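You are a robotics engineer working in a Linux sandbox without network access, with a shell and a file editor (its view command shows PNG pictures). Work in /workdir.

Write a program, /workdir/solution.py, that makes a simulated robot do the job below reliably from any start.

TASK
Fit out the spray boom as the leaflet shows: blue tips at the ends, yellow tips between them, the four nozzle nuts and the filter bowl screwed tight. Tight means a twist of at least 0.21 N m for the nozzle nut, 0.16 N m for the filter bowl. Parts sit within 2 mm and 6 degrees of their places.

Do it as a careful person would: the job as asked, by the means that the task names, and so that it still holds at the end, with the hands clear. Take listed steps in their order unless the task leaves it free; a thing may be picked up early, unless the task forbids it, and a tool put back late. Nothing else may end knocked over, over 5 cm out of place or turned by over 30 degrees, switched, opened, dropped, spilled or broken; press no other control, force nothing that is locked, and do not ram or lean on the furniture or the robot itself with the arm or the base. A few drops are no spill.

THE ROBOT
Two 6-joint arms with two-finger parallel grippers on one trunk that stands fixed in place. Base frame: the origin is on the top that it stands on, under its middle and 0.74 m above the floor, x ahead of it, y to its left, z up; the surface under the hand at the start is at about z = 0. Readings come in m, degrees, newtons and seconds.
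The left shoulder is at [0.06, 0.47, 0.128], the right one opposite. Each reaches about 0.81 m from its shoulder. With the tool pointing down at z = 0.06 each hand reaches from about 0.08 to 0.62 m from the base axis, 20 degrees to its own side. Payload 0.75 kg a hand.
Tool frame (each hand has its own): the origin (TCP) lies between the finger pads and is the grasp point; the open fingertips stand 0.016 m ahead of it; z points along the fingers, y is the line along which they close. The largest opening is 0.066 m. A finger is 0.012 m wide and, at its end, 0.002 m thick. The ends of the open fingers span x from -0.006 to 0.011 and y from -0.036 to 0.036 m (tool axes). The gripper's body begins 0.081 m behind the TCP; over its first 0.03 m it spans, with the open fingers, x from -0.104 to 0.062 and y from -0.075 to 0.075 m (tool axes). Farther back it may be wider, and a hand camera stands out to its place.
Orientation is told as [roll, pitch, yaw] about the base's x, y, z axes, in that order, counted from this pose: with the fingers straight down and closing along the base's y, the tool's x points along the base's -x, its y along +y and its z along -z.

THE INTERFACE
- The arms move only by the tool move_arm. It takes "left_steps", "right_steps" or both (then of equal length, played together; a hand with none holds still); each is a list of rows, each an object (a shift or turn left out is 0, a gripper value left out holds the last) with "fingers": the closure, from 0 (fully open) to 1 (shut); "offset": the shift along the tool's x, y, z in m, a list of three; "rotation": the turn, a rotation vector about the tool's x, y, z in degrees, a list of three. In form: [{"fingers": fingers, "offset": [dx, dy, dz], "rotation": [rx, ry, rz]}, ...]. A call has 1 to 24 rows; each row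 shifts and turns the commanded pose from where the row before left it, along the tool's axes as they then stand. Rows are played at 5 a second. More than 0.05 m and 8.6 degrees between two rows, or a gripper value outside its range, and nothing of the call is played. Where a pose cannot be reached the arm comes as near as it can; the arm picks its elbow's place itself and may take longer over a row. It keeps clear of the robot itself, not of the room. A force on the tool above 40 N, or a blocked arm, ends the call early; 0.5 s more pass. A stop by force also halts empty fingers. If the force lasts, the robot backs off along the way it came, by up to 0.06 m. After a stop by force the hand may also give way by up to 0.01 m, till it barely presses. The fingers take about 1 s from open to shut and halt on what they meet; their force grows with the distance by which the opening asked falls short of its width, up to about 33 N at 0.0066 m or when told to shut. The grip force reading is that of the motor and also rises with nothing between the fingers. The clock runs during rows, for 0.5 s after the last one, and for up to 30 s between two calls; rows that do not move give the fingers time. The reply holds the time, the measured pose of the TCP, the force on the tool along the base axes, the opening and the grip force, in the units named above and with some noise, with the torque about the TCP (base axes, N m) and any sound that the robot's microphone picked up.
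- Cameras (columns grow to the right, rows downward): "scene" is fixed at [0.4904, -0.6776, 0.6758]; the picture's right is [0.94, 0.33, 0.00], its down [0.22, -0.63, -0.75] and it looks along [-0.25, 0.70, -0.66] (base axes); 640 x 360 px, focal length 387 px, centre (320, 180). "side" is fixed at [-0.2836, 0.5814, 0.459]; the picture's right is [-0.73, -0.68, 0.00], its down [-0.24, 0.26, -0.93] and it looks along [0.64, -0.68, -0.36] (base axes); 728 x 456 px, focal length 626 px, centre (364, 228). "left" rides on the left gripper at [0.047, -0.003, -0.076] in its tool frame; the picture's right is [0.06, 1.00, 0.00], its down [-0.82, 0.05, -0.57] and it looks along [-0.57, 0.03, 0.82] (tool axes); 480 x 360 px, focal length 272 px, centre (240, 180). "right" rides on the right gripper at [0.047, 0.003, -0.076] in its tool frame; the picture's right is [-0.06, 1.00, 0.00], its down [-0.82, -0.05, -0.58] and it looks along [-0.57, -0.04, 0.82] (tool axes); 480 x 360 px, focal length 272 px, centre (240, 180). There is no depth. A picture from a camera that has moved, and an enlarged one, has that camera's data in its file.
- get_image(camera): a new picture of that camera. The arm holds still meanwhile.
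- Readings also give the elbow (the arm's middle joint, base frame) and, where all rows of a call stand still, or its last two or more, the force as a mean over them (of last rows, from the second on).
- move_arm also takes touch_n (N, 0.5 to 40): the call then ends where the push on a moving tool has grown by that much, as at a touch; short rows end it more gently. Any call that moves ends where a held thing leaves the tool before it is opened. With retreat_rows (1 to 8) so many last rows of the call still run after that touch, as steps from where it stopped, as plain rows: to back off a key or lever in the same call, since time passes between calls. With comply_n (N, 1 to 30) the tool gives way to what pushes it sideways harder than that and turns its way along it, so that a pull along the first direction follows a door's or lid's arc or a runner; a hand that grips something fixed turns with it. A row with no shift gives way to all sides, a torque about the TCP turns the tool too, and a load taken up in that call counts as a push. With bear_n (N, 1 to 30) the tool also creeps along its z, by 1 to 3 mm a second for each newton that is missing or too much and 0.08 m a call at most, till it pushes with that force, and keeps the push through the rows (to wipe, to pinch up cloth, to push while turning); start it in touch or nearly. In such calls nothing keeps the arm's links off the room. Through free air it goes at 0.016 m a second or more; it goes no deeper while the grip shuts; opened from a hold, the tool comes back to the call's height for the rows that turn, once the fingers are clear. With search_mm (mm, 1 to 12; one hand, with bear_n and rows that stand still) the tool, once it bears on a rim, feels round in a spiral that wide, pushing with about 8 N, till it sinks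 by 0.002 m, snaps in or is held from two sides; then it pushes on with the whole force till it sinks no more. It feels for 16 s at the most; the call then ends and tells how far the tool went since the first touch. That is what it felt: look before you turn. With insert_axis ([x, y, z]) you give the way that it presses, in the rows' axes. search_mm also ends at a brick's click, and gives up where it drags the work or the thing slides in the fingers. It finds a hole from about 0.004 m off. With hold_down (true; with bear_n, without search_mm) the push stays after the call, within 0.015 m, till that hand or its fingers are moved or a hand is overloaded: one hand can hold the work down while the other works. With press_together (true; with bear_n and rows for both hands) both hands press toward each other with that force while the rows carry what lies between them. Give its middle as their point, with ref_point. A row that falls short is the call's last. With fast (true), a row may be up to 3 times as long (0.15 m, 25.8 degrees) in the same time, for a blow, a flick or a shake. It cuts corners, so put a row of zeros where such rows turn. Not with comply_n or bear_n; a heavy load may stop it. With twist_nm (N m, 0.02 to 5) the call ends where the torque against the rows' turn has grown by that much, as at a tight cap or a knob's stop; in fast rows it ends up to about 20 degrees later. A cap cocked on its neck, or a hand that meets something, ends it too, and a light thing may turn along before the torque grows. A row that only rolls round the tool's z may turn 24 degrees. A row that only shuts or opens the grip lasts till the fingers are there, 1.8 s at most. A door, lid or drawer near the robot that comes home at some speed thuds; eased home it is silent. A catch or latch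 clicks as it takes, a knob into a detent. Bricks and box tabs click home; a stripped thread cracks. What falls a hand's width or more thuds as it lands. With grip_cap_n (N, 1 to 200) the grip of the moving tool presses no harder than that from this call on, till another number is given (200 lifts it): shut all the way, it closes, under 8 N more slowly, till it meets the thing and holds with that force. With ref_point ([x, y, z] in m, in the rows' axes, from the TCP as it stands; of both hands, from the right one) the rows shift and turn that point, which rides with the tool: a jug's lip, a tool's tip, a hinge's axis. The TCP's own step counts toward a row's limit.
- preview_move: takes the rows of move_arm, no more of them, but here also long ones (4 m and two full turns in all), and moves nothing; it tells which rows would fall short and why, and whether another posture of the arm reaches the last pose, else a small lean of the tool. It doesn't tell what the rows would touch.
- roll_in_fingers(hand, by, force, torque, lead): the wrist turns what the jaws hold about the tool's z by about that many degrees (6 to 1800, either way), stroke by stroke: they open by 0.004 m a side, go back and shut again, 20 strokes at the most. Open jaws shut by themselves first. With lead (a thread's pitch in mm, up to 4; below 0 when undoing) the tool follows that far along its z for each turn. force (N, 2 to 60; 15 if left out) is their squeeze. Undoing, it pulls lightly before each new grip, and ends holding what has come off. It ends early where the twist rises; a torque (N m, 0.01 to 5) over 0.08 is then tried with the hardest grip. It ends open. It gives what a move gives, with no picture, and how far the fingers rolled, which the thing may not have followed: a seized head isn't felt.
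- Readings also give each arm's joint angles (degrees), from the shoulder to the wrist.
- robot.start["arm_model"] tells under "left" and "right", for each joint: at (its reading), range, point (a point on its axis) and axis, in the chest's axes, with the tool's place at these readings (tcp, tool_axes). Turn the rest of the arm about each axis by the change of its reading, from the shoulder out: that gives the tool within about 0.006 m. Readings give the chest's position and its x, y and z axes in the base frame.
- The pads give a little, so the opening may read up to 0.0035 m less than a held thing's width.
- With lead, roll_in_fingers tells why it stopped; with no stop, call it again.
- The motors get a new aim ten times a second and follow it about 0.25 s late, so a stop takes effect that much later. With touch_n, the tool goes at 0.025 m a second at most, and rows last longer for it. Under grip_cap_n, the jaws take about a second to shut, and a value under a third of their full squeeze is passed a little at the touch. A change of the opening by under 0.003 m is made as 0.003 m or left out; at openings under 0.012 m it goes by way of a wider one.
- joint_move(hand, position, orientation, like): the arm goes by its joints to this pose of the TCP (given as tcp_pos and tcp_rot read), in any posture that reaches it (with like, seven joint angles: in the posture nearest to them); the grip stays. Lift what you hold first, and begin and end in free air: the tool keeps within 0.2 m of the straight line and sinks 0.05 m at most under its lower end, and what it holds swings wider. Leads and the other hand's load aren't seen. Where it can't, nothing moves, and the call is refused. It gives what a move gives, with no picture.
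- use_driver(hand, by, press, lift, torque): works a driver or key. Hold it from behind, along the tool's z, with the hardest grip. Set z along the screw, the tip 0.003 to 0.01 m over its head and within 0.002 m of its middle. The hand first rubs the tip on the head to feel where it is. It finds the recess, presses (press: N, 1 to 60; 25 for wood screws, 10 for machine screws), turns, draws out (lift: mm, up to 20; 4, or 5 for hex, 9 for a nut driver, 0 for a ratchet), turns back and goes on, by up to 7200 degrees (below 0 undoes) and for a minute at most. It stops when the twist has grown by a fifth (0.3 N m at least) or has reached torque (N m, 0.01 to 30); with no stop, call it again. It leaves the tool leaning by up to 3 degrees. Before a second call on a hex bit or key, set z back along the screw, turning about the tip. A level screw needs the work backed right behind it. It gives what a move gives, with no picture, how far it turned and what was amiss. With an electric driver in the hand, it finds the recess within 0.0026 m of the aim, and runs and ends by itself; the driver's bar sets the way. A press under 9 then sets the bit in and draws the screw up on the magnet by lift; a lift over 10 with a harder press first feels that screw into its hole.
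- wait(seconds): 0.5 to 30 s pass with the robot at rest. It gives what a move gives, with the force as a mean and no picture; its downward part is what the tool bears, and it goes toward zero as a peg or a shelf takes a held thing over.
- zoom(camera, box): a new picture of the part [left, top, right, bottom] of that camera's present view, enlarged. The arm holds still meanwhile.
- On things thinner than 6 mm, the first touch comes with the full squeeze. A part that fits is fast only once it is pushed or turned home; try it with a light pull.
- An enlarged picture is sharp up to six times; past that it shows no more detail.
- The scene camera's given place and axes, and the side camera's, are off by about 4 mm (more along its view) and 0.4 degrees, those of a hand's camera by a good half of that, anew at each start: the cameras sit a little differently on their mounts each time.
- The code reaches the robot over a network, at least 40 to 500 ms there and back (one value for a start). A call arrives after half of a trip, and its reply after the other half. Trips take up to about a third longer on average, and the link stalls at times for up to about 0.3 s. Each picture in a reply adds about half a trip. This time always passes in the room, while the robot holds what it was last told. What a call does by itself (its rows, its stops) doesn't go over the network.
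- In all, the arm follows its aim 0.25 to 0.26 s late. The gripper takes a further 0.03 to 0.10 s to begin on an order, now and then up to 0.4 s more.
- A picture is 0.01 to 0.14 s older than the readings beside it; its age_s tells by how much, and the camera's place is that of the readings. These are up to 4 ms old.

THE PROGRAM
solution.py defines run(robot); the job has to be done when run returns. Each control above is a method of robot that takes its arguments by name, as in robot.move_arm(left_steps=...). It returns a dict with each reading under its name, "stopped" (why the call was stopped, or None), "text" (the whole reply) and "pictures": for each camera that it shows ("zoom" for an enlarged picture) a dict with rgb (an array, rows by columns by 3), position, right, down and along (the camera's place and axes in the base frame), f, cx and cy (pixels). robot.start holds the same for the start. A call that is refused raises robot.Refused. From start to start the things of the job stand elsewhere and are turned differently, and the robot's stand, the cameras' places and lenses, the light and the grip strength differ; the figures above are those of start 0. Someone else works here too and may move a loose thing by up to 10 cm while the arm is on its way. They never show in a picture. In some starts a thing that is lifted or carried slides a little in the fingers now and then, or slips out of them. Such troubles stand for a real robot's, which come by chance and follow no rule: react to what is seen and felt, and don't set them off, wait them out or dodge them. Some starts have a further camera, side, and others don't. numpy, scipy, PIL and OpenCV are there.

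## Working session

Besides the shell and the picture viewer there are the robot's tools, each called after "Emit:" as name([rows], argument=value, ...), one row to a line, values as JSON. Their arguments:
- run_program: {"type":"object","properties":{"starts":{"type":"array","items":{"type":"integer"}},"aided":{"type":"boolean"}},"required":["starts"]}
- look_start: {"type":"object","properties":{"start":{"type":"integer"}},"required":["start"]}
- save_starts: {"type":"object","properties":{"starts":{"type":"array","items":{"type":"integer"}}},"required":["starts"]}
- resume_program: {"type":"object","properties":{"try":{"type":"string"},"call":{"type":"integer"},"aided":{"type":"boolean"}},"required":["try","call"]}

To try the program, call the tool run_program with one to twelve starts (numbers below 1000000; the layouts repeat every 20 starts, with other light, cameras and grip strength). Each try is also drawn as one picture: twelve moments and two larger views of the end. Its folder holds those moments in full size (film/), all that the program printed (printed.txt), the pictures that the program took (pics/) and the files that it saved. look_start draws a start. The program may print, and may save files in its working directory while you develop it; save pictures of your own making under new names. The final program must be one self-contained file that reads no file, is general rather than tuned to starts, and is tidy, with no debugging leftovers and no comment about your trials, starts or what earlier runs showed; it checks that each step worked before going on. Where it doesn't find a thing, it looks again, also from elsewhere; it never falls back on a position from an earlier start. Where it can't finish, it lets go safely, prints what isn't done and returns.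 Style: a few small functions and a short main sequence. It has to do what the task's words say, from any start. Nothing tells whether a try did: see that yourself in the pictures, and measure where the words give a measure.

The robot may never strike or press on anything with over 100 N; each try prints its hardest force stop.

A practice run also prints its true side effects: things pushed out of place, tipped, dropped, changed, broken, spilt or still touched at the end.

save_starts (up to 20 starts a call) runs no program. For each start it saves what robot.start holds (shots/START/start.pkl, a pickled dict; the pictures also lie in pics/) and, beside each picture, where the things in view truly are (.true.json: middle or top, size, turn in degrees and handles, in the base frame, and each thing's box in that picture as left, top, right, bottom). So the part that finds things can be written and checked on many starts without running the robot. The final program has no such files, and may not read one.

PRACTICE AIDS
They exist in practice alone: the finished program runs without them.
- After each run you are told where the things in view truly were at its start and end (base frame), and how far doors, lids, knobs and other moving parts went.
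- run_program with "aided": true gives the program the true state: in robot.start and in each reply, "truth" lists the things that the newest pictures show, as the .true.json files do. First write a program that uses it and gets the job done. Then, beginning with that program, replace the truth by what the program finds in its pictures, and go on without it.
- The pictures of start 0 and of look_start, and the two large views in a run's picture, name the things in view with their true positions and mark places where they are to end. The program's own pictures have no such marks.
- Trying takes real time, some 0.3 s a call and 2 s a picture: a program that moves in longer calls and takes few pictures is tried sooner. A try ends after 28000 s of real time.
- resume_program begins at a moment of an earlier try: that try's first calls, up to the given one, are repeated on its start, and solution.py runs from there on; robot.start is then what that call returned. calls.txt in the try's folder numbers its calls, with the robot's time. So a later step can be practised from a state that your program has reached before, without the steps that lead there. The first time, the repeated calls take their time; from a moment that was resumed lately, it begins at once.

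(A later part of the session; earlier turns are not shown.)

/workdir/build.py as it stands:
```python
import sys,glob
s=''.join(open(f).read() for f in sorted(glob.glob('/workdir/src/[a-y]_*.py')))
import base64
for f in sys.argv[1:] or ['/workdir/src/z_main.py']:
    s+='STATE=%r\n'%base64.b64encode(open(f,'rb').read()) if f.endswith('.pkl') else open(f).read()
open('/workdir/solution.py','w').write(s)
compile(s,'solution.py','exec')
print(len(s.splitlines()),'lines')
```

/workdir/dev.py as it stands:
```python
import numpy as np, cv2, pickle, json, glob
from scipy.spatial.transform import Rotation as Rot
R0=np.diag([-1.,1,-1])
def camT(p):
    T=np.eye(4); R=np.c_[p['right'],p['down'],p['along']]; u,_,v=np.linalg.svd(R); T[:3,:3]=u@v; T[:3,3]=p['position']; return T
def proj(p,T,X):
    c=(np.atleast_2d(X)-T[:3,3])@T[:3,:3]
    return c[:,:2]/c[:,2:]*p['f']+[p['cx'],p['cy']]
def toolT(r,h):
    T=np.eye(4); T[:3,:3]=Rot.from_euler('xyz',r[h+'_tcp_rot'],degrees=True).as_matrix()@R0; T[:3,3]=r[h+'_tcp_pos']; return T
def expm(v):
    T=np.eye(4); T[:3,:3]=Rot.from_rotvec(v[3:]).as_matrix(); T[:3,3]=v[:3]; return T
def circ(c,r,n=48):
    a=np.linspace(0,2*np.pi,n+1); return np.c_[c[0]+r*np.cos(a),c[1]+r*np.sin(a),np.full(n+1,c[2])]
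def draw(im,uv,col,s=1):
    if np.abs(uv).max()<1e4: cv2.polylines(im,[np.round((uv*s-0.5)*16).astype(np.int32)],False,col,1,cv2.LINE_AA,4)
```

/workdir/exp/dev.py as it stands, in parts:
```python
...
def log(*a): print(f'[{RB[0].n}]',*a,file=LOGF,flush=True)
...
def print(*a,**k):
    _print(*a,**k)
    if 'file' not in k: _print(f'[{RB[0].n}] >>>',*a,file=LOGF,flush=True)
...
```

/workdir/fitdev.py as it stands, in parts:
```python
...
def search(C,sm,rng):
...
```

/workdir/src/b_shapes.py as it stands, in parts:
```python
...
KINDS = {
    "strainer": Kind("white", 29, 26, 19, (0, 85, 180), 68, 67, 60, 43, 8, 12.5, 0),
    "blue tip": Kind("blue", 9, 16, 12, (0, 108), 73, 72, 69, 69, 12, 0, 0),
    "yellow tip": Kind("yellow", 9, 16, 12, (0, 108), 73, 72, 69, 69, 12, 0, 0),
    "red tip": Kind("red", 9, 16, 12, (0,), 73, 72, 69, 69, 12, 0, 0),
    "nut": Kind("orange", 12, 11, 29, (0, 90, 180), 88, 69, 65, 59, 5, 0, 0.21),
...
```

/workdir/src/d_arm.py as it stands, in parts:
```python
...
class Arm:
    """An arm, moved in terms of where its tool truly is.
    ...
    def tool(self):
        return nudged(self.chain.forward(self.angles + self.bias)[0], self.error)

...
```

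```bash
cd /workdir && sed -n 20,150p runs/029_start221/log.txt | cut -c1-260 | sed -n '5,35p;60,115p'
```

```text
[18] boom [206.2 -53.5   0. ] [0.  0.  0.4] [(array([-1.4,  0.5, -0.4,  2.4,  1.7,  1.4]), array([ 0.8, -1.9,  2.1]), array([-0.5, -0.5, -2.3])), (array([-0.2,  0.8, -0.9,  0.3,  2.6, -0.1]), array([1.3, 1.6, 3.8]), array([-0.2, -0.6, -1.7]))]
[41] survey 17 blue tip 331,-350 0.87; blue tip 373,-253 0.86; bowl 397,-54 0.94 t92; filter 311,-32 0.68; nut 276,282 0.94; nut 395,52 0.93; nut 398,165 0.93; nut 397,114 0.92; red tip 334,-306 0.88; red tip 376,-350 0.76; strainer 312,-83 0.91; strainer 371,
[41] ===== put strainer -180 clock 84.2
[41]  plan strainer right 0.1 [311.7 -83.3  26.2] tilt 0 merit 0.91 30/0/0
[43]  plan strainer right 0.1 [311.7 -80.3  26.3] tilt 0 merit 0.84 30/0/0
[47]    fit pick [0. 0. 0.] [0. 0. 0.] 0.00 0 d0 [311.7 -80.3   0.3] truth [375.  -3.] foot -5 tilt 86
[48]  plan strainer right 0.1 [311.7 -80.3  26.3] tilt 0 merit 0.84 30/0/0
[51]  plan strainer left 2.3 [370.5 293.9  26.3] tilt 0 merit 0.90 0/0/0 put [275.  -0.   0.] -15/0/0
[54]  plan strainer left 2.2 [371.1 292.6  26.7] tilt 0 merit 0.94 0/0/0 put [275.  -0.   0.] -15/0/0
[58]    fit pick [-0.6 -1.4  1.2] [0. 0. 0.] 0.97 141 d1 [370.5 291.2   1.9] truth [372. 292.] foot 0 tilt 0
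[60]    fit pick [ 0.  -0.2 -0.3] [0. 0. 0.] 0.96 145 d2 [370.5 290.9   1.6] truth [372. 292.] foot 0 tilt 0
[65]    sink 43.8->36.1 (to 37.6) off [-1.1  0.6] F 2.7->3.6 lim 6 bend 0.3 steps 4 0/1/-0
[69]    hold [-1.2 -1.3 34.3] axis [0.1 2.5] refit [-0.2  0.5 -0.1] [-0.4  2.2] 0.25/31 0.96/121 w16.6 d3 est [373.2 290.4  34.7] 2.7 truth [375. 292.] foot 32 tilt 4
[82]    sink 11.4->0.4 (to -12.0) off [-0.6 -0.8] F 4.1->11.0 lim 5 bend 7.0 steps 9 -15/-0/2
[85]  plan strainer right 0.3 [275.  -0.  26.] tilt 0 merit 1.00 -15/0/0
[90]  plan strainer right 0.1 [273.8   0.   25.7] tilt 0 merit 0.86 0/0/0
[94]    fit pick [-1.7  2.9 -0.3] [0. 0. 0.] 0.88 128 d4 [272.1   2.9  -0.6] truth [274.   3.] foot 0 tilt 0
[96]    fit pick [-1.   0.6  0.4] [0. 0. 0.] 0.86 131 d5 [271.1   3.5  -0.2] truth [274.   3.] foot 0 tilt 0
[101]    sink 43.9->35.8 (to 35.8) off [-0.3  0.6] F 4.0->3.7 lim 6 bend -0.0 steps 4 -0/-0/0
[104]    hold [ 0.3 -0.5 34.7] axis [0.8 0.9] refit [-0.7  0.2  0. ] [1.3 0.9] 0.45/60 0.98/130 w17.8 d6 est [270.7   2.4  27.8] 1.8 truth [273.   1.] foot 28 tilt 1
[108]    fit localise [-2.7  5.1  2.8] [-2.   0.4  0.3] 0.69 104 d7
[116]    sink 84.3->76.7 (to 77.0) off [-0.3 -0.7] F -2.6->4.8 lim 6 bend 4.5 steps 7 -0/1/1
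[118]    hold [ 0.3 -0.5 34.7] axis [0.8 0.9] refit [ 0.3 -0.  -0.4] [-0.   0.1] 0.92/111 0.96/115 w17.8 d8 est [ 207.  -234.6   76. ] 0.4 truth [ 205. -231.] foot 76 tilt 1
[118]    fit localise [-0.4  0.2  2.4] [-0.2  0.6 -0.3] 0.81 154 d9 d10
[118]    offset [ 0.3 -1.1 73.6] tilt 0.8
[126]    sink 73.6->64.0 (to 56.0) off [0.6 1.3] F 4.8->15.6 lim 8 bend 8.5 steps 8 0/-0/1
[128]    hold [ 0.3 -0.5 34.7] axis [0.8 0.9] refit [ 0.3 -0.   0.1] [-0.9  0.1] 0.96/115 0.85/104 w17.8 d11 est [ 207.8 -232.6   63.8] 0.9 truth [ 205. -229.] foot 66 tilt 2
[128]    fit localise [-0.6  0.6  0.3] [-0.1 -0.1 -0.1] 0.77 98 d12 d13
[128]    offset [ 0.9  0.5 63.5] tilt 0.7
[130] ===== secure strainer -180 clock 218.4
[132]    fit localise [-1.3  1.1 -0.2] [-0.5 -1.5 -0.2] 0.80 97 d14
[244]    fit localise [ 0.5 -0.1 -0.4] [-0.2  0.1 -0.1] 0.85 94 d33
[245]    fit localise [-0.3 -0.1  0.3] [0.1 0.  0.1] 0.81 132 d34 d35
[245]   height strainer [ 1.4 -0.1 42.9] 0.96 share 0.67 True d36 truth [205. 130.] foot 43 tilt 1
[245] ===== put strainer -60 clock 323.1
[245]  plan strainer left 3.3 [485.6 202.2  26.6] tilt 0 merit 0.75 60/0/0 put [275.  -0.   0.] -15/0/0
[249]  plan strainer left 2.4 [488.1 206.2  24.9] tilt 0 merit 0.85 45/0/0 put [275.  -0.   0.] -15/0/0
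[253]    fit pick [-1.1 -0.1 -1.3] [0. 0. 0.] 0.97 139 d37 [487.  206.1  -2.4] truth [486. 203.] foot 0 tilt 0
[255]    fit pick [-0.2  0.  -0.2] [0. 0. 0.] 0.96 146 d38 [486.8 206.2  -2.6] truth [486. 203.] foot 0 tilt 0
[260]    sink 40.6->33.2 (to 33.4) off [-0.2  0.5] F 3.7->4.9 lim 6 bend 0.6 steps 4 45/-0/0
[264]    hold [ 0.8 -1.  33.4] axis [1.4 2.2] refit [ 0.7 -0.1 -0.9] [1.3 2. ] 0.31/42 0.89/119 w17.8 d39 est [486.7 206.2  27.3] 2.2 truth [485. 203.] foot 29 tilt 2
[276]    sink 12.0->-1.3 (to -12.0) off [-0.4 -0.2] F 3.5->10.0 lim 5 bend 2.7 steps 8 -15/1/2
[279]  plan strainer right 0.3 [275.  -0.  26.] tilt 0 merit 1.00 -15/0/0
[285]  plan strainer right 0.0 [282.8   0.4  24.6] tilt 0 merit 0.80 -15/0/0
[289]    fit pick [-0.6 -3.1  0.5] [0. 0. 0.] 0.88 129 d40 [282.2  -2.6  -1. ] truth [273.   2.] foot 0 tilt 0
[291]    fit pick [ 0.1 -0.4  0.1] [0. 0. 0.] 0.87 132 d41 [282.3  -3.   -0.9] truth [273.   2.] foot 0 tilt 0
[296]    sink 44.1->34.8 (to 35.1) off [-0.4 -0.7] F 5.1->4.7 lim 6 bend -1.3 steps 4 -15/-0/-0
[299]    hold [-0.9  1.  35.1] axis [-0.1 -2.3] refit [-0.4 -0.2 -0.1] [-0.2 -2. ] 0.30/41 0.85/114 w17.8 d42 est [282.5  -2.8  28. ] 1.7 truth [273.   2.] foot 29 tilt 1
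[303]    fit localise [ 3.9 -0.4 -1. ] [ 0.8 -0.1  0.8] 0.43 170 d43
[308]    sink 84.4->76.9 (to 77.0) off [0.  0.1] F 4.3->5.1 lim 6 bend 0.4 steps 4 -0/0/-2
[310]    hold [-0.9  1.  35.1] axis [-0.1 -2.3] refit [ 0.2  0.1 -0.1] [-0.3 -0.3] 0.84/104 0.84/104 w17.8 d44 est [ 206.4 -113.4   76.5] 0.4 truth [ 204. -109.] foot 78 tilt 1
[310]    fit localise [ 1.3 -1.2 -1.6] [0.7 0.2 0.4] 0.62 296 d45 d46
[310]    offset [-1.3  0.9 78. ] tilt 1.0
[318]    sink 78.0->66.1 (to 56.0) off [0.6 0.8] F 5.1->13.4 lim 8 bend 4.6 steps 8 -1/-0/-3
[320]    hold [-0.9  1.  35.1] axis [-0.1 -2.3] refit [ 0.1 -0.  -0.2] [-0.1 -0. ] 0.88/110 0.87/108 w17.8 d47 est [ 207.  -112.9   65.6] 0.6 truth [ 205. -109.] foot 66 tilt 1
[320]    fit localise [ 0.2 -0.2 -0.3] [ 0.1  0.2 -0. ] 0.56 197 d48 d49
[320]    offset [ 0.4  0.8 65.8] tilt 0.7
[322] ===== secure strainer -60 clock 420.8
[324]    fit localise [-0.  -0.4  0.4] [ 0.2 -0.3  0. ] 0.67 227 d50
[325]    fit localise [ 0.3 -0.1  0.1] [0.  0.3 0. ] 0.61 285 d51 d52
[325]   height strainer [-0.5  1.2 66.4] 0.98 share 0.47 True d53 truth [ 205. -109.] foot 66 tilt 0
[352]    sink 102.3->73.0 (to 65.0) off [ 0.1 -0.5] F 5.2->37.8 lim 25 bend 20.7 steps 25 0/0/-0
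[357]    fit localise [-0.1  0.7 -0.7] [-0.2 -0.3 -0. ] 0.66 206 d54
[358]    fit localise [ 0.2 -0.2  0.2] [0.1 0.2 0. ] 0.58 255 d55 d56
[358]   height strainer [-0.2  0.6 43.7] 0.97 share 0.72 True d57 truth [ 205. -109.] foot 43 tilt 0
[358] ===== put strainer 60 clock 448.4
[358]  plan strainer left 28.2 [679.9 176.8  19.2] tilt 85 merit 0.49 1/-35/-0 put [ 77.6 187.    7.2] 30/-35/0
[364] >>> Setback: no loose strainer is in sight
[387] survey 13 blue tip 376,-249 0.85; blue tip 333,-344 0.83; bowl 395,-54 0.89 t92; filter 310,-36 0.74; nut 280,274 0.94; nut 399,109 0.92; nut 397,45 0.92; nut 400,157 0.92; red tip 332,-298 0.80; strainer 372,-15 0.52 t85; strainer 673,166 0.50 t85; yell
[387] ===== put strainer 60 clock 510.3
[394]    fit localise [ 2.4  0.8 -2. ] [-0.6 -0.1 -0.7] 0.67 229 d58
[395]    fit localise [0.1 0.  0. ] [-0.   0.1  0. ] 0.64 300 d59 d60
[395]   height strainer [ 0.2  0.  50.6] 0.25 share 0.85 False d61 truth [ 205. -109.] foot 43 tilt 0
[395]  plan strainer left 11.7 [372.4 -14.8   8.9] tilt 85 merit 0.52 -118/-15/0 put [125.  193.3   7.2] 15/-15/-0
[399]  plan strainer left 11.4 [370.4  -9.9   9.8] tilt 85 merit 0.52 -126/-15/0 put [125.  193.3   7.2] 15/-15/-0
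[404]    fit pick [-2.2 -2.7 -2. ] [-0.   0.   0.4] 0.83 96 d62 [383.1   8.6   5.6] truth [375.  -3.] foot -5 tilt 86
[406]    fit pick [-0.6 -0.6 -0.4] [ 0.  -0.   0.1] 0.78 92 d63 [382.5   8.    5.2] truth [375.  -3.] foot -5 tilt 86
[411]    sink 24.2->16.7 (to 17.1) off [0.5 0.3] F 3.3->6.8 lim 6 bend 0.5 steps 4 -125/-15/-0
[415]    hold [25.3 -0.2  6. ] axis [-56.7   0.1] refit [0.6 0.5 0.6] [-0.2 -0. ] 0.25/21 0.78/64 w16.6 d64 est [381.5   7.8  31.6] 83.9 truth [374.  -3.] foot 22 tilt 86
[430]    sink 18.1->7.2 (to -4.8) off [ 0.1 -1. ] F 3.0->10.2 lim 5 bend 1.8 steps 9 14/-14/0
[433]  plan strainer left 4.0 [150.  200.    9.5] tilt 85 merit 1.00 15/35/0 put [250. 200.   0.] 0/-50/0
[437]  plan strainer left 29.5 [673.3 166.4  19.3] tilt 85 merit 0.50 -178/35/-0 put [125.  193.3   7.2] -165/35/-0
[440] >>> Setback: no loose strainer is in sight
[461] survey 13 blue tip 335,-348 0.89; blue tip 373,-251 0.88; bowl 399,-55 0.93 t92; filter 312,-33 0.73; nut 398,164 0.93; nut 397,113 0.93; nut 277,283 0.92; nut 396,49 0.92; red tip 334,-300 0.88; red tip 375,-344 0.74; strainer 677,175 0.44 t85; yellow t
[461] ===== put strainer 60 clock 662.0
[467]    fit localise [-0.8  0.2 -0.4] [-0.1 -0.1 -0. ] 0.67 218 d65
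[468]    fit localise [ 0.1 -0.1  0.1] [-0.   0.1  0. ] 0.64 284 d66 d67
```

```bash
cd /workdir && sed -n 218,277p runs/029_start228/log.txt | cut -c1-230; cat tile.py
```

```text
[697] ===== put nut -180 clock 976.5
[697]  plan nut right 0.4 [307.2 -76.9  10.4] tilt 0 merit 0.95 15/0/0
[703]  plan nut right 0.2 [305.3 -75.7  11.2] tilt 0 merit 0.85 15/0/0
[707]    fit pick [-0.4  0.5  1.3] [0. 0. 0.] 0.90 132 d131 [304.9 -75.2   1.5] truth [308. -72.] foot 0 tilt 0
[709]    fit pick [-0.1  0.5 -0.3] [0. 0. 0.] 0.92 141 d132 [304.8 -74.7   1.2] truth [308. -72.] foot 0 tilt 0
[714]    sink 30.9->22.8 (to 22.2) off [0.2 0.6] F 4.5->4.6 lim 6 bend -0.1 steps 4 15/0/-0
[717]    hold [ 0.  -0.1 20. ] axis [ 0.2 -0.3] refit [-0.4  0.   0.5] [-0.6 -0. ] 0.68/88 0.73/95 w27.4 d133 est [305.8 -74.3  31.4] 0.3 truth [309. -72.] foot 30 tilt 0
[721]    fit localise [-1.3  2.5  1.5] [-1.6 -0.1 -0.6] 0.70 128 d134
[721]    tipshare 0.95
[727]    sink 104.6->97.2 (to 97.0) off [-0.3 -0.4] F 5.7->6.4 lim 6 bend 0.1 steps 5 -0/0/-0
[729]    hold [ 0.  -0.1 20. ] axis [ 0.2 -0.3] refit [-0.4  0.1  0.7] [-1. -0.] 0.68/79 0.72/84 w27.4 d135 est [ 156.4 -235.8   97. ] 0.1 truth [ 155. -228.] foot 99 tilt 2
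[729]    fit localise [ 0.1 -0.5  0.3] [-0.1  0.1 -0.1] 0.73 148 d136 d137
[729]    offset [-0.1  0.4 96.7] tilt 0.1
[754]    sink 96.7->62.5 (to 61.0) off [ 0.2 -1.5] F 6.4->16.1 lim 5 bend 2.6 steps 25 0/0/-1
[756] ===== put nut 180 clock 1051.3
[756]  plan nut left 0.3 [356.8 147.   11.2] tilt 0 merit 0.95 45/0/0
[762]  plan nut left 0.2 [361.6 146.5  10.7] tilt 0 merit 0.94 -15/0/0
[766]    fit pick [-1.7 -0.6  1.6] [0. 0. 0.] 0.91 135 d138 [359.9 145.9   1.3] truth [360. 151.] foot 0 tilt 0
[768]    fit pick [-0.1 -0.4 -0.2] [0. 0. 0.] 0.91 140 d139 [359.9 145.5   1.1] truth [360. 151.] foot 0 tilt 0
[773]    sink 29.6->22.4 (to 22.1) off [ 0.3 -0.1] F 4.4->4.6 lim 6 bend 0.8 steps 4 -15/0/-0
[777]    hold [-0.1  0.1 21.6] axis [-0.9 -0.5] refit [-0.2  0.4  0.9] [-1.  -0.2] 0.50/66 0.70/93 w27.9 d140 est [360.8 146.6  29.9] 1.0 truth [361. 151.] foot 29 tilt 0
[781]    fit localise [ 1.7 -0.8  3.3] [ 0.4 -0.3  0.1] 0.59 112 d141
[781] >>> Setback: the blue tip has left its place
[794]    sink 13.3->-2.7 (to -10.9) off [ 0.5 -0.9] F 5.4->10.5 lim 5 bend 2.0 steps 9 -15/-1/-1
[822] survey 5 nut 344,79 0.94; nut 427,170 0.93; nut 363,144 0.92; red tip 353,-335 0.88; red tip 290,-305 0.74
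[822] ===== put blue tip 180 clock 1170.6
[828]    fit localise [ 0.4 -0.7  1.3] [0.6 1.2 0.7] 0.77 82 d142
[829]    fit localise [ 0.4 -0.   0.2] [0.1 0.5 0.1] 0.73 118 d143 d144
[829]   height blue tip [ 0.3  0.3 73.5] 0.05 share 0.02 False d145 truth [213. 257.] foot -6 tilt 108
[829] >>> Setback: no loose blue tip is in sight
[854] survey 9 blue tip 225,267 0.79 t108; bowl 248,-63 0.73; filter 274,-3 0.78; nut 341,89 0.94; nut 430,172 0.92; nut 365,149 0.92; red tip 292,-307 0.88; red tip 352,-334 0.83; strainer 627,-352 0.49 t85
[854] ===== put blue tip 180 clock 1251.4
[861]    fit localise [-0.6 -0.8  1. ] [ 0.6 -0.3  0.2] 0.70 69 d146
[862]    fit localise [ 0.4  0.3 -0.4] [-0.   0.3  0.1] 0.71 111 d147 d148
[862]   height blue tip [-0.6  0.2 66.8] 0.07 share 1.00 False d149 truth [213. 257.] foot -6 tilt 108
[862]  plan blue tip left 9.4 [224.9 266.7   5.5] tilt 108 merit 0.79 60/48/0 put [175. 200.   0.] -15/-60/0
[866]  plan blue tip left 11.0 [222.7 258.5   3.9] tilt 108 merit 0.88 58/48/0 put [175. 200.   0.] -15/-60/0
[870]    fit pick [ 5.7  2.2 -0.5] [-0.   0.  -0.5] 0.04 5 d150 [220.3 247.9   8.4] truth [213. 257.] foot -6 tilt 108
[871]  plan blue tip left 11.0 [222.7 258.5   3.9] tilt 108 merit 0.88 58/48/0 put [175. 200.   0.] -15/-60/0
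[874]  plan blue tip left 11.0 [222.6 257.8   3.9] tilt 108 merit 0.90 57/48/-0 put [175. 200.   0.] -15/-60/0
[878]    fit pick [ 6.6 -3.7  0.1] [ 0.  -0.   2.6] 0.02 2 d151 [221.6 240.9   9. ] truth [213. 257.] foot -6 tilt 108
[879]  plan blue tip left 11.0 [222.6 257.8   3.9] tilt 108 merit 0.90 57/48/-0 put [175. 200.   0.] -15/-60/0
[882]  plan blue tip left 11.0 [222.6 258.    3.9] tilt 108 merit 0.90 56/48/0 put [175. 200.   0.] -15/-60/0
[886]    fit pick [ 2.8  4.1 -0.9] [ 0. -0.  0.] 0.10 11 d152 [216.9 249.5   8. ] truth [213. 257.] foot -6 tilt 108
[887]  plan blue tip left 11.0 [222.6 258.    3.9] tilt 108 merit 0.90 56/48/0 put [175. 200.   0.] -15/-60/0
[890]  plan blue tip left 11.0 [222.5 258.    4.1] tilt 108 merit 0.90 56/48/0 put [175. 200.   0.] -15/-60/0
[894]    fit pick [ 6.1  2.2 -0.5] [-0.  -0.  -0.1] 0.02 2 d153 [220.1 247.6   8.6] truth [213. 257.] foot -6 tilt 108
[895]  plan blue tip left 11.1 [222.5 258.    4.1] tilt 108 merit 0.90 56/48/0 put [175. 200.   0.] -15/-60/0
[898]  plan blue tip left 11.0 [222.4 258.    4.2] tilt 108 merit 0.90 57/48/0 put [175. 200.   0.] -15/-60/0
[902]    fit pick [ 3.9  4.  -1. ] [-0.  -0.  -1.5] 0.09 10 d154 [217.7 249.4   8.1] truth [213. 257.] foot -6 tilt 108
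[903]  plan blue tip left 11.0 [222.4 258.    4.2] tilt 108 merit 0.90 57/48/0 put [175. 200.   0.] -15/-60/0
[906]  plan blue tip left 11.1 [222.6 257.9   4.1] tilt 108 merit 0.90 56/48/0 put [175. 200.   0.] -15/-60/0
[910]    fit pick [ 6.1  2.  -0.7] [-0.  0. -0.] 0.04 4 d155 [220.1 247.4   8.3] truth [213. 257.] foot -6 tilt 108
[911]  plan blue tip left 11.1 [222.6 257.9   4.1] tilt 108 merit 0.90 56/48/0 put [175. 200.   0.] -15/-60/0
[914]  plan blue tip left 10.1 [222.5 257.6   4.3] tilt 108 merit 0.90 56/58/0 put [100. 200.   0.] 0/-50/0
[918]    fit pick [ 2.7 -5.3  0.4] [-0.  -0.  -0.9] 0.03 3 d156 [216.6 239.8   9.6] truth [213. 257.] foot -6 tilt 108
[919]  plan blue tip left 10.1 [222.5 257.6   4.3] tilt 108 merit 0.90 56/58/0 put [100. 200.   0.] 0/-50/0
[922]  plan blue tip left 11.0 [222.6 257.8   4. ] tilt 108 merit 0.90 56/48/0 put [175. 200.   0.] -15/-60/0
[926]    fit pick [ 4.4 -5.3  0.3] [ 0.  -0.   1.1] 0.02 2 d157 [218.8 239.7   9.3] truth [213. 257.] foot -6 tilt 108
[927] >>> Setback: no blue tip could be taken
import sys,cv2,numpy as np
out=sys.argv[1]; n=int(sys.argv[2]); fs=sys.argv[3:]
ims=[cv2.imread(f) for f in fs]
h=max(i.shape[0] for i in ims); w=max(i.shape[1] for i in ims)
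T=np.zeros(((len(ims)+n-1)//n*h,n*w,3),np.uint8)
for k,(i,f) in enumerate(zip(ims,fs)):
    i=i.copy(); cv2.putText(i,f.split('/')[-1][:-4],(4,14),0,0.45,(0,255,255),1)
    T[k//n*h:k//n*h+i.shape[0],k%n*w:k%n*w+i.shape[1]]=i
cv2.imwrite(out,T)
```

```bash
cd /workdir && python3 tile.py v/a.png 3 runs/029_start228/d150.jpg runs/029_start228/d151.jpg runs/029_start228/d156.jpg runs/029_start228/d134.jpg runs/029_start228/d136.jpg runs/029_start228/d141.jpg; sed -n 754,760p runs/029_start228/calls.txt | cut -c1-300; ls runs/029_start221/pics | sed -n '95,130p' | tr '\n' ' '
```

```text
754 1049.1 s move_arm
755 1050.2 s move_arm
756 1051.3 s move_arm
757 1053.6 s move_arm
758 1059.2 s move_arm
759 1060.5 s move_arm
760 1064.9 s move_arm
246_zoom.json 246_zoom.png 276_left.json 276_left.png 277_zoom.json 277_zoom.png 282_left.json 282_left.png 286_zoom.json 286_zoom.png 288_zoom.json 288_zoom.png 298_zoom.json 298_zoom.png 320_right.json 320_right.png 325_zoom.json 325_zoom.png 327_zoom.json 327_zoom.png 335_zoom.json 335_zoom.png 339_right.json 339_right.png 346_right.json 346_right.png 347_zoom.json 347_zoom.png 356_right.json 356_right.png 357_zoom.json 357_zoom.png 361_right.json 361_right.png 362_zoom.json 362_zoom.png 
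```

View /workdir/v/a.png

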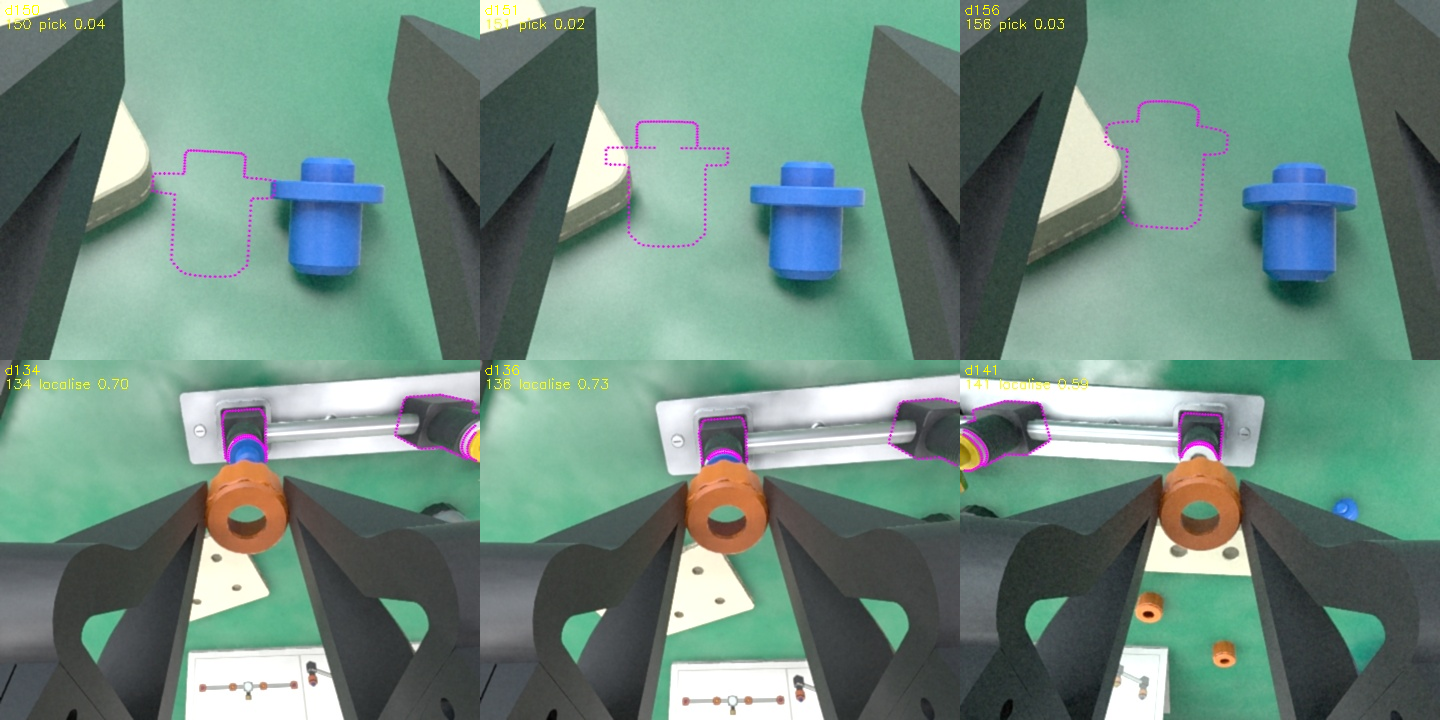

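```bash
cd /workdir && cat > exp/x_fling.py <<'EOF'

NSTEPS=1
_play=Arm.play_rows
def play_rows(arm,rows):
    _play(arm,rows)
    if arm.tool[2,3]<0.095 and abs(arm.tool[0,3]-0.16)<.03 :
        RB[0].get_image(camera='scene')
        log('   step',f'z{arm.tool[2,3]*1000:.1f} F{RB[0].last[arm.name+"_wrist_force"]} w{arm.opening}',[(t['name'][:6],np.array(t['centre'])*1000,t['tilt']) for t in RB[0].truth if t['centre'][0]<.25 and t['centre'][2]>.03 and re.search('boom|blue|nut',t['name'])])
Arm.play_rows=play_rows
EOF
python3 build.py src/z_main.py exp/dev.py runs/029_start228/ck697.pkl exp/x_fling.py
```

```text
1347 lines
```

Emit:
resume_program(try="029_start228", call=697, aided=true)

```text
start 228: the program ran to its end; ended at 1091 s after 106 calls; force stops 0; side effects: none; picture: runs/030_start228/film.png
truly, at the start (base frame, m): tip strainer middle [0.212, 0.297, 0.015], turned 116.0 degrees; blue spray tip middle [0.307, -0.352, 0.016], turned -68.0 degrees; tip strainer middle [0.394, 0.253, 0.015], turned 97.0 degrees; yellow spray tip middle [0.271, -0.263, 0.016], turned -68.0 degrees; tip strainer middle [0.334, -0.142, 0.015], turned -105.0 degrees; yellow spray tip middle [0.329, -0.291, 0.016], turned -66.0 degrees; tip strainer middle [0.39, -0.115, 0.015], turned 127.0 degrees; blue spray tip middle [0.311, -0.246, 0.016], turned -70.0 degrees; line filter middle [0.272, -0.001, 0.021], turned 119.0 degrees; nozzle nut middle [0.427, 0.175, 0.01], turned -95.0 degrees; nozzle nut middle [0.36, 0.151, 0.01], turned -105.0 degrees; nozzle nut middle [0.343, 0.085, 0.01], turned -105.0 degrees; nozzle nut middle [0.308, -0.072, 0.01], turned -108.0 degrees; filter bowl middle [0.247, -0.064, 0.025], turned -73.0 degrees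; strainer board middle [0.26, 0.14, 0.007], turned -90.0 degrees; red spray tip middle [0.289, -0.307, 0.016], turned -67.0 degrees
truly, at the end (base frame, m): tip strainer middle [0.155, 0.009, 0.058], turned -169.0 degrees; blue spray tip middle [0.42, -0.089, 0.008], turned -157.0 degrees; tip strainer middle [0.155, 0.129, 0.058], turned 101.0 degrees; yellow spray tip middle [0.284, -0.108, 0.01], turned -62.0 degrees; tip strainer middle [0.155, -0.23, 0.059], turned -106.0 degrees; yellow spray tip middle [0.282, 0.023, 0.008], turned 33.0 degrees; tip strainer middle [0.155, -0.11, 0.058], turned -69.0 degrees; blue spray tip middle [0.605, 0.339, 0.008], turned 156.0 degrees; line filter middle [0.272, -0.005, 0.021], turned 119.0 degrees; nozzle nut middle [0.427, 0.175, 0.01], turned -95.0 degrees; nozzle nut middle [0.36, 0.151, 0.01], turned -105.0 degrees; nozzle nut middle [0.343, 0.085, 0.01], turned -105.0 degrees; nozzle nut middle [0.321, -0.224, 0.025], turned 96.0 degrees; filter bowl middle [0.247, -0.064, 0.025], turned -73.0 degrees; red spray tip middle [0.348, -0.336, 0.016], turned -70.0 degrees; red spray tip middle [0.289, -0.307, 0.016], turned -67.0 degrees
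The boom is fitted out.
```

```bash
cd /workdir && grep "step\|sink\|TEXT\|>>>" runs/030_start228/log.txt | cut -c1-330 | sed 's/array(//g' | tail -28
```

```text
[698] TEXT chest position: [0.0, 0.0, 0.1279]
[698] TEXT chest axes: [[1.0, 0.0, 0.0], [0.0, 1.0, 0.0], [0.0, 0.0, 1.0]]
[701] TEXT right joints allow a turn about the tool's z of: [110.0, -230.0]
[702] TEXT left_mean force: [-4.72, 0.47, -2.85]
[702] TEXT right_mean force: [-7.8, -11.85, -4.07]
[714]    sink 30.7->21.0 (to 22.4) off [0.5 0.1] F 4.5->4.5 lim 6 bend -1.7 steps 4 15/0/-0
[727]    sink 104.6->97.2 (to 97.0) off [-0.4 -0.1] F 4.9->4.6 lim 6 bend 0.0 steps 5 0/-0/-0
[745]    step z94.3 F[-0.2, 0.0, 5.8] w0.0275 [('blue s', [ 155., -229.,   79.]), 1), ('blue s', [155., 129.,  79.]), 1), ('nozzle', [ 155., -228.,   86.]), 2), ('spray ', [170., -50.,  39.]), 0)]
[747]    step z92.4 F[-0.4, 1.5, 5.6] w0.0275 [('blue s', [ 155., -229.,   79.]), 1), ('blue s', [155., 129.,  79.]), 1), ('nozzle', [ 155., -228.,   85.]), 2), ('spray ', [170., -50.,  39.]), 0)]
[749]    step z91.0 F[-0.3, 1.7, 4.9] w0.0275 [('blue s', [ 155., -229.,   79.]), 1), ('blue s', [155., 129.,  79.]), 1), ('nozzle', [ 155., -228.,   83.]), 2), ('spray ', [170., -50.,  39.]), 0)]
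[751]    step z89.6 F[-0.2, 1.1, 5.0] w0.0275 [('blue s', [ 155., -229.,   79.]), 1), ('blue s', [155., 129.,  79.]), 1), ('nozzle', [ 155., -228.,   82.]), 2), ('spray ', [170., -50.,  39.]), 0)]
[753]    step z89.1 F[0.7, 0.9, 10.6] w0.0275 [('blue s', [ 155., -229.,   79.]), 1), ('blue s', [155., 129.,  79.]), 1), ('nozzle', [ 155., -228.,   82.]), 2), ('spray ', [170., -50.,  39.]), 0)]
[753]    sink 95.8->69.1 (to 61.0) off [0.1 0.2] F 4.6->10.6 lim 5 bend 1.3 steps 24 0/-0/0
[757]    step z87.6 F[-1.8, -1.6, 0.8] w0.0275 [('blue s', [ 155., -229.,   79.]), 1), ('blue s', [155., 129.,  79.]), 1), ('nozzle', [ 155., -228.,   80.]), 2), ('spray ', [170., -50.,  39.]), 0)]
[764]    sink 101.6->96.0 (to 97.0) off [-0.7 -0.3] F 5.5->5.5 lim 6 bend 0.3 steps 4 0/-0/-1
[782]    step z94.2 F[1.6, 0.1, 5.3] w0.0275 [('blue s', [ 155., -229.,   79.]), 1), ('blue s', [155., 129.,  79.]), 1), ('nozzle', [ 155., -228.,   87.]), 2), ('spray ', [170., -50.,  39.]), 0)]
[784]    step z92.1 F[0.3, -0.2, 4.4] w0.0275 [('blue s', [ 155., -229.,   79.]), 1), ('blue s', [155., 129.,  79.]), 1), ('nozzle', [ 155., -228.,   85.]), 2), ('spray ', [170., -50.,  39.]), 0)]
[786]    step z91.2 F[1.1, 0.2, 5.6] w0.0275 [('blue s', [ 155., -229.,   79.]), 1), ('blue s', [155., 129.,  79.]), 1), ('nozzle', [ 155., -228.,   84.]), 2), ('spray ', [170., -50.,  39.]), 0)]
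[788]    step z89.5 F[1.7, 0.8, 5.8] w0.0275 [('blue s', [ 155., -229.,   79.]), 1), ('blue s', [155., 129.,  79.]), 1), ('nozzle', [ 155., -228.,   82.]), 2), ('spray ', [170., -50.,  39.]), 0)]
[790]    step z88.2 F[1.2, 0.7, 6.1] w0.0275 [('blue s', [ 155., -229.,   79.]), 1), ('blue s', [155., 129.,  79.]), 1), ('nozzle', [ 155., -228.,   81.]), 2), ('spray ', [170., -50.,  39.]), 0)]
[792]    step z86.8 F[1.1, 0.7, 5.2] w0.0275 [('blue s', [ 155., -229.,   79.]), 1), ('blue s', [155., 129.,  79.]), 1), ('nozzle', [ 155., -228.,   79.]), 2), ('spray ', [170., -50.,  39.]), 0)]
[794]    step z85.8 F[0.4, 1.6, 8.8] w0.0275 [('blue s', [ 155., -229.,   79.]), 2), ('blue s', [155., 129.,  79.]), 1), ('nozzle', [ 155., -228.,   79.]), 2), ('spray ', [170., -50.,  39.]), 0)]
[796]    step z85.5 F[1.5, 0.6, 13.1] w0.0275 [('blue s', [ 155., -228.,   78.]), 2), ('blue s', [155., 129.,  79.]), 1), ('nozzle', [ 155., -228.,   78.]), 2), ('spray ', [170., -50.,  39.]), 0)]
[796]    sink 95.9->65.5 (to 61.0) off [0.2 0.3] F 5.5->13.1 lim 5 bend 2.1 steps 30 1/-0/-1
[798]    step z85.4 F[1.6, -1.3, 9.9] w0.0275 [('blue s', [ 156., -228.,   78.]), 2), ('blue s', [155., 129.,  79.]), 1), ('nozzle', [ 155., -228.,   78.]), 2), ('spray ', [170., -50.,  39.]), 0)]
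[799] TEXT heard: thud, thud, thud
[800]    step z84.3 F[-0.4, -1.1, 1.9] w0.0415 [('spray ', [170., -50.,  39.]), 0)]
[803] >>> The boom is fitted out.
```

```bash
cd /workdir && for s in 223; do grep -n "put nut\|tipshare\|>>>\|thud\|(to 61" runs/029_start$s/log.txt | cut -c1-170; done; echo; grep -n "put nut\|tipshare\|>>>\|thud\|(to 61" runs/028_start207/log.txt | cut -c1-170 | head -30; echo; for s in 224 225 226 229 230 231; do grep "(to 61" runs/029_start$s/log.txt | cut -c1-110 ; done
```

```text
83:[234] >>> Setback: the boom is not where it was
237:[773] ===== put nut -180 clock 1163.4
246:[796]    tipshare 0.93
251:[827]    sink 96.9->65.4 (to 61.0) off [ 1.  -0.1] F 5.6->12.9 lim 5 bend 2.4 steps 23 0/-2/-0
252:[829] ===== put nut 180 clock 1245.6
260:[853] >>> Setback: the blue tip has left its place
267:[899] >>> Setback: no loose blue tip is in sight
273:[932] >>> Setback: no loose blue tip is in sight
295:[1010] ===== put nut 180 clock 1642.8
306:[1035]    tipshare 0.94
313:[1059] >>> Setback: the left arm was stopped: stopped in row 1 (left hand): the force on the tool passed its limit at 40 N (the readings are from after the stop); the
314:[1060] TEXT heard: thud
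317:[1096] ===== put nut 180 clock 1784.1
328:[1126] >>> Setback: the blue tip has left its place
358:[1273] ===== put nut 180 clock 2136.2
369:[1299]    tipshare 0.95
374:[1325]    sink 97.3->61.1 (to 61.0) off [1.1 1.8] F 5.5->9.2 lim 5 bend 1.8 steps 19 0/-0/1
375:[1327] ===== put nut -60 clock 2206.9
390:[1386] >>> Setback: the yellow tip has left its place
403:[1447] >>> Setback: the right arm was stopped: stopped in row 6 (right hand): the force on the tool passed its limit at 42 N (the readings are from after the stop); t
448:[1610] ===== put nut -60 clock 2771.1
459:[1639]    tipshare 0.90
464:[1664]    sink 95.1->64.7 (to 61.0) off [-0.1 -0.2] F 2.3->14.2 lim 5 bend 5.2 steps 18 0/-2/-0
465:[1666] ===== put nut 60 clock 2850.3
473:[1693] >>> Setback: the yellow tip has left its place
485:[1753] >>> Setback: the left arm was stopped: stopped in row 7 (left hand): the force on the tool passed its limit at 40 N (the readings are from after the stop); the
497:[1797] >>> Setback: the left arm was stopped: stopped in row 6 (left hand): the force on the tool passed its limit at 50 N (the readings are from after the stop); the
503:[1828] >>> Setback: no loose yellow tip is in sight
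504:[1829] >>> Not done: yellow tip at 60 mm along the boom, nut at -180 mm along the boom, nut at -60 mm along the boom, nut at 60 mm along the boom, nut at 180 mm along

25:[115] >>> Fitting the strainer at -180 mm: the boom is not where it was
42:[204] >>> Fitting the strainer at -180 mm: the boom is not where it was
49:[251] >>> Fitting the strainer at -180 mm: the strainer is not on its place
69:[367] >>> Fitted the strainer at -180 mm along the boom.
87:[445] >>> Fitted the strainer at 180 mm along the boom.
105:[521] >>> Fitted the strainer at -60 mm along the boom.
119:[576] >>> Fitting the strainer at 60 mm: the boom is not where it was
141:[688] >>> Fitting the strainer at 60 mm: the boom is not where it was
163:[803] >>> Fitting the strainer at 60 mm: the boom is not where it was
185:[919] >>> Fitting the strainer at 60 mm: the boom is not where it was
211:[1079] >>> Fitted the strainer at 60 mm along the boom.
226:[1133] >>> Fitted the blue tip at -180 mm along the boom.
250:[1215] >>> Fitted the blue tip at 180 mm along the boom.
265:[1263] >>> Fitted the yellow tip at -60 mm along the boom.
280:[1313] >>> Fitted the yellow tip at 60 mm along the boom.
292:[1368]    sink 95.3->66.0 (to 61.0) off [1.  0.6] F 4.2->12.9 lim 5 bend 5.8 steps 25 1/-1/-0
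306:[1498] >>> Fitted the nut at -180 mm along the boom.
319:[1547]    sink 96.1->65.3 (to 61.0) off [-0.   0.3] F 4.0->10.1 lim 5 bend 4.5 steps 18 -0/1/0
333:[1677] >>> Fitted the nut at 180 mm along the boom.
353:[1766]    sink 97.2->66.6 (to 61.0) off [0.4 0.1] F 3.4->10.0 lim 5 bend 6.1 steps 17 0/-1/1
370:[1946] >>> Fitted the nut at -60 mm along the boom.
382:[1997]    sink 96.1->64.7 (to 61.0) off [ 1.3 -0.1] F 2.0->7.0 lim 5 bend 10.9 steps 22 0/2/2
399:[2180] >>> Fitted the nut at 60 mm along the boom.
408:[2210]    sink 67.2->61.4 (to 61.0) off [ 0.1 -0. ] F 4.1->4.8 lim 6 bend 0.2 steps 3 0/0/-1
414:[2247] >>> Fitting the filter at 0 mm: the right arm was stopped: stopped in row 1 (right hand): the force on the tool passed its limit at 41 N (the readings are from
427:[2350] >>> Fitting the filter at 0 mm: the filter does not go home
440:[2452] >>> Fitting the filter at 0 mm: the filter does not go home
454:[2556] >>> Fitting the filter at 0 mm: the filter does not go home
467:[2651] >>> Fitting the filter at 0 mm: the filter does not go home
480:[2752] >>> Fitting the filter at 0 mm: the filter does not go home

[658]    sink 97.4->61.9 (to 61.0) off [ 0.6 -0.9] F 5.9->12.9 lim 5 bend 5.2 steps 22 0/-1/-0
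[710]    sink 97.0->61.6 (to 61.0) off [-0.  0.] F 5.7->11.8 lim 5 bend 7.0 steps 19 -1/-1/1
[797]    sink 97.1->65.4 (to 61.0) off [-0.2 -0.1] F 0.1->9.3 lim 5 bend 10.6 steps 18 1/1/-1
[842]    sink 95.6->90.0 (to 61.0) off [-0.2 -1.6] F -3.2->2.9 lim 5 bend 11.9 steps 4 0/-2/1
[863]    sink 97.8->91.2 (to 61.0) off [ 0.3 -1.5] F -2.3->4.2 lim 5 bend 13.0 steps 5 0/-2/0
[890]    sink 97.3->77.6 (to 61.0) off [-0.2 -0.6] F -1.2->5.7 lim 5 bend 12.0 steps 11 -1/-2/-0
[920]    sink 96.8->64.6 (to 61.0) off [ 0.5 -0.2] F 4.7->14.8 lim 5 bend 4.2 steps 18 -0/-2/-1
[1487]    sink 65.2->59.9 (to 61.0) off [0.4 0.6] F 2.5->1.6 lim 6 bend 0.7 steps 3 0/1/-1
[695]    sink 96.0->65.6 (to 61.0) off [0.4 0.6] F 4.0->11.3 lim 5 bend 6.9 steps 20 0/-1/-0
[745]    sink 93.9->62.5 (to 61.0) off [-0.2  0.3] F 5.4->11.5 lim 5 bend 5.5 steps 18 -0/0/-0
[824]    sink 96.9->80.1 (to 61.0) off [0.1 0.7] F 1.1->6.5 lim 5 bend 8.1 steps 9 0/-0/0
[852]    sink 96.2->65.2 (to 61.0) off [ 0.4 -0.3] F 4.0->13.8 lim 5 bend 2.3 steps 17 0/0/-0
[907]    sink 96.8->67.0 (to 61.0) off [ 0.2 -0.2] F 1.9->11.1 lim 5 bend 15.8 steps 21 -0/-1/1
[1475]    sink 69.0->60.1 (to 61.0) off [-0.7 -0.7] F 4.9->4.8 lim 6 bend -0.9 steps 4 0/-0/-0
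[734]    sink 95.2->62.4 (to 61.0) off [ 0.  -0.6] F 3.9->15.0 lim 5 bend 6.2 steps 20 0/-1/-0
[788]    sink 95.9->61.9 (to 61.0) off [0.  0.8] F 4.9->11.1 lim 5 bend 1.9 steps 20 -1/-0/-1
[840]    sink 95.8->68.4 (to 61.0) off [ 0.4 -1. ] F 2.7->7.5 lim 5 bend 15.1 steps 21 1/2/1
[888]    sink 95.2->64.6 (to 61.0) off [-0.1  0.4] F 5.5->12.4 lim 5 bend 3.6 steps 17 -0/-1/0
[1458]    sink 67.3->60.4 (to 61.0) off [ 0.5 -0. ] F 2.6->4.7 lim 6 bend 1.1 steps 4 0/0/0
[911]    sink 96.1->65.6 (to 61.0) off [0.4 0.6] F 4.9->12.9 lim 5 bend 6.0 steps 17 0/-1/-0
[963]    sink 95.7->62.2 (to 61.0) off [0.6 1. ] F 5.2->13.5 lim 5 bend 2.3 steps 19 -0/-0/0
[1017]    sink 94.4->64.8 (to 61.0) off [ 0.3 -0.1] F 2.0->7.7 lim 5 bend 18.0 steps 24 -0/-0/0
[1067]    sink 95.6->64.7 (to 61.0) off [1.1 0.3] F 5.8->11.8 lim 5 bend 4.9 steps 18 -0/-1/0
[1632]    sink 68.7->60.5 (to 61.0) off [0.5 0.1] F 5.5->3.7 lim 6 bend -0.2 steps 4 0/1/1
[772]    sink 97.0->62.3 (to 61.0) off [ 0.7 -1.7] F 5.5->13.7 lim 5 bend 1.3 steps 21 -0/-1/-1
[826]    sink 97.2->63.3 (to 61.0) off [-0.  0.] F 5.3->16.4 lim 5 bend 9.6 steps 20 -0/1/0
[912]    sink 96.9->64.8 (to 61.0) off [ 0.2 -0.3] F 4.5->13.1 lim 5 bend 10.4 steps 17 -0/1/-0
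[1006]    sink 95.3->64.5 (to 61.0) off [-0.4  0.2] F 2.4->7.4 lim 5 bend 12.1 steps 21 0/-1/1
[1574]    sink 67.8->60.2 (to 61.0) off [ 0.2 -0.1] F 2.6->5.4 lim 6 bend 0.4 steps 4 -0/0/1
[712]    sink 97.2->65.5 (to 61.0) off [1.2 0.6] F 4.3->13.1 lim 5 bend 4.3 steps 21 -0/-1/-0
[758]    sink 94.3->64.6 (to 61.0) off [0.3 0.1] F 3.9->9.9 lim 5 bend 1.1 steps 16 -0/-0/-0
[844]    sink 95.2->64.3 (to 61.0) off [-0.6  0.3] F -0.1->8.7 lim 5 bend 8.2 steps 17 1/-1/-1
[961]    sink 97.4->65.5 (to 61.0) off [-0.2  0.1] F 3.6->10.7 lim 5 bend 2.3 steps 18 -0/-0/-1
[1525]    sink 67.9->61.1 (to 61.0) off [ 0.8 -0.4] F 5.3->3.9 lim 6 bend -0.8 steps 3 0/1/1
```

```bash
cd /workdir && ls runs/030_start228/pics | tail -8; python3 - <<'EOF'
import cv2,glob,numpy as np
fs=sorted(glob.glob('/workdir/runs/030_start228/pics/*scene.png'))[-3:]
print(fs)
ims=[cv2.resize(cv2.imread(f)[60:260,150:450],None,fx=2,fy=2,interpolation=cv2.INTER_CUBIC) for f in fs[-2:]]
cv2.imwrite('/workdir/v/a.png',np.hstack(ims))
EOF
```

```text
848_scene.json
848_scene.png
850_scene.json
850_scene.png
852_scene.json
852_scene.png
854_scene.json
854_scene.png
['/workdir/runs/030_start228/pics/850_scene.png', '/workdir/runs/030_start228/pics/852_scene.png', '/workdir/runs/030_start228/pics/854_scene.png']
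```

View /workdir/v/a.png

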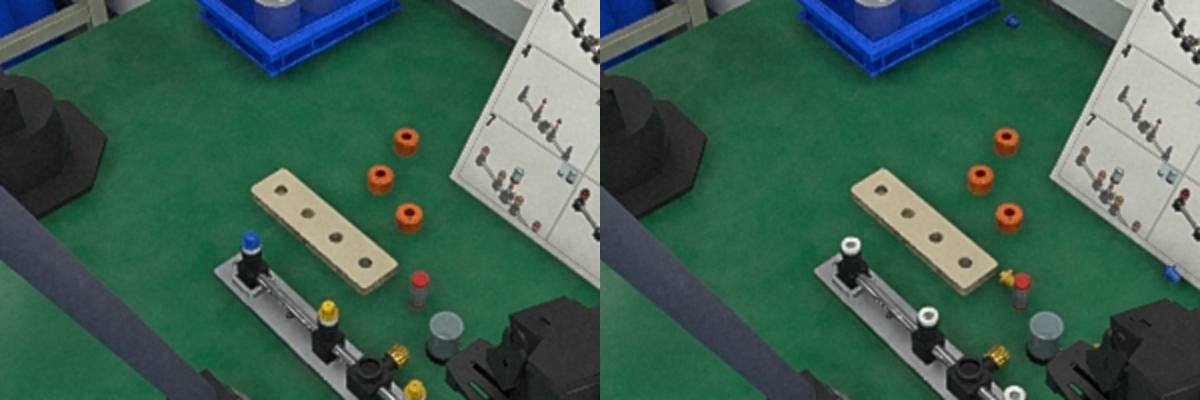

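```bash
cd /workdir && cat > exp/x_fling.py <<'EOF'

NSTEPS=4
KINDS['nut']=KINDS['nut']._replace(enters=76,guided=72,push=4)
_let_go=let_go
def state(tag,arm):
    RB[0].get_image(camera='scene')
    log('   STATE',tag,f'z{arm.tool[2,3]*1000:.1f} F{RB[0].last[arm.name+"_wrist_force"]} w{arm.opening}',*[f"{t['name'][:3]}{np.array(t['centre'])*1000}t{t['tilt']}" for t in RB[0].truth if re.search('boom|spray tip|nut',t['name']) and 'red' not in t['name'] and (t['centre'][2]>.03 or 'tip' in t['name'])])
def let_go(arm):
    state('before',arm); _let_go(arm); state('after',arm)
EOF
python3 build.py src/z_main.py exp/dev.py runs/029_start228/ck697.pkl exp/x_fling.py
```

```text
1347 lines
```

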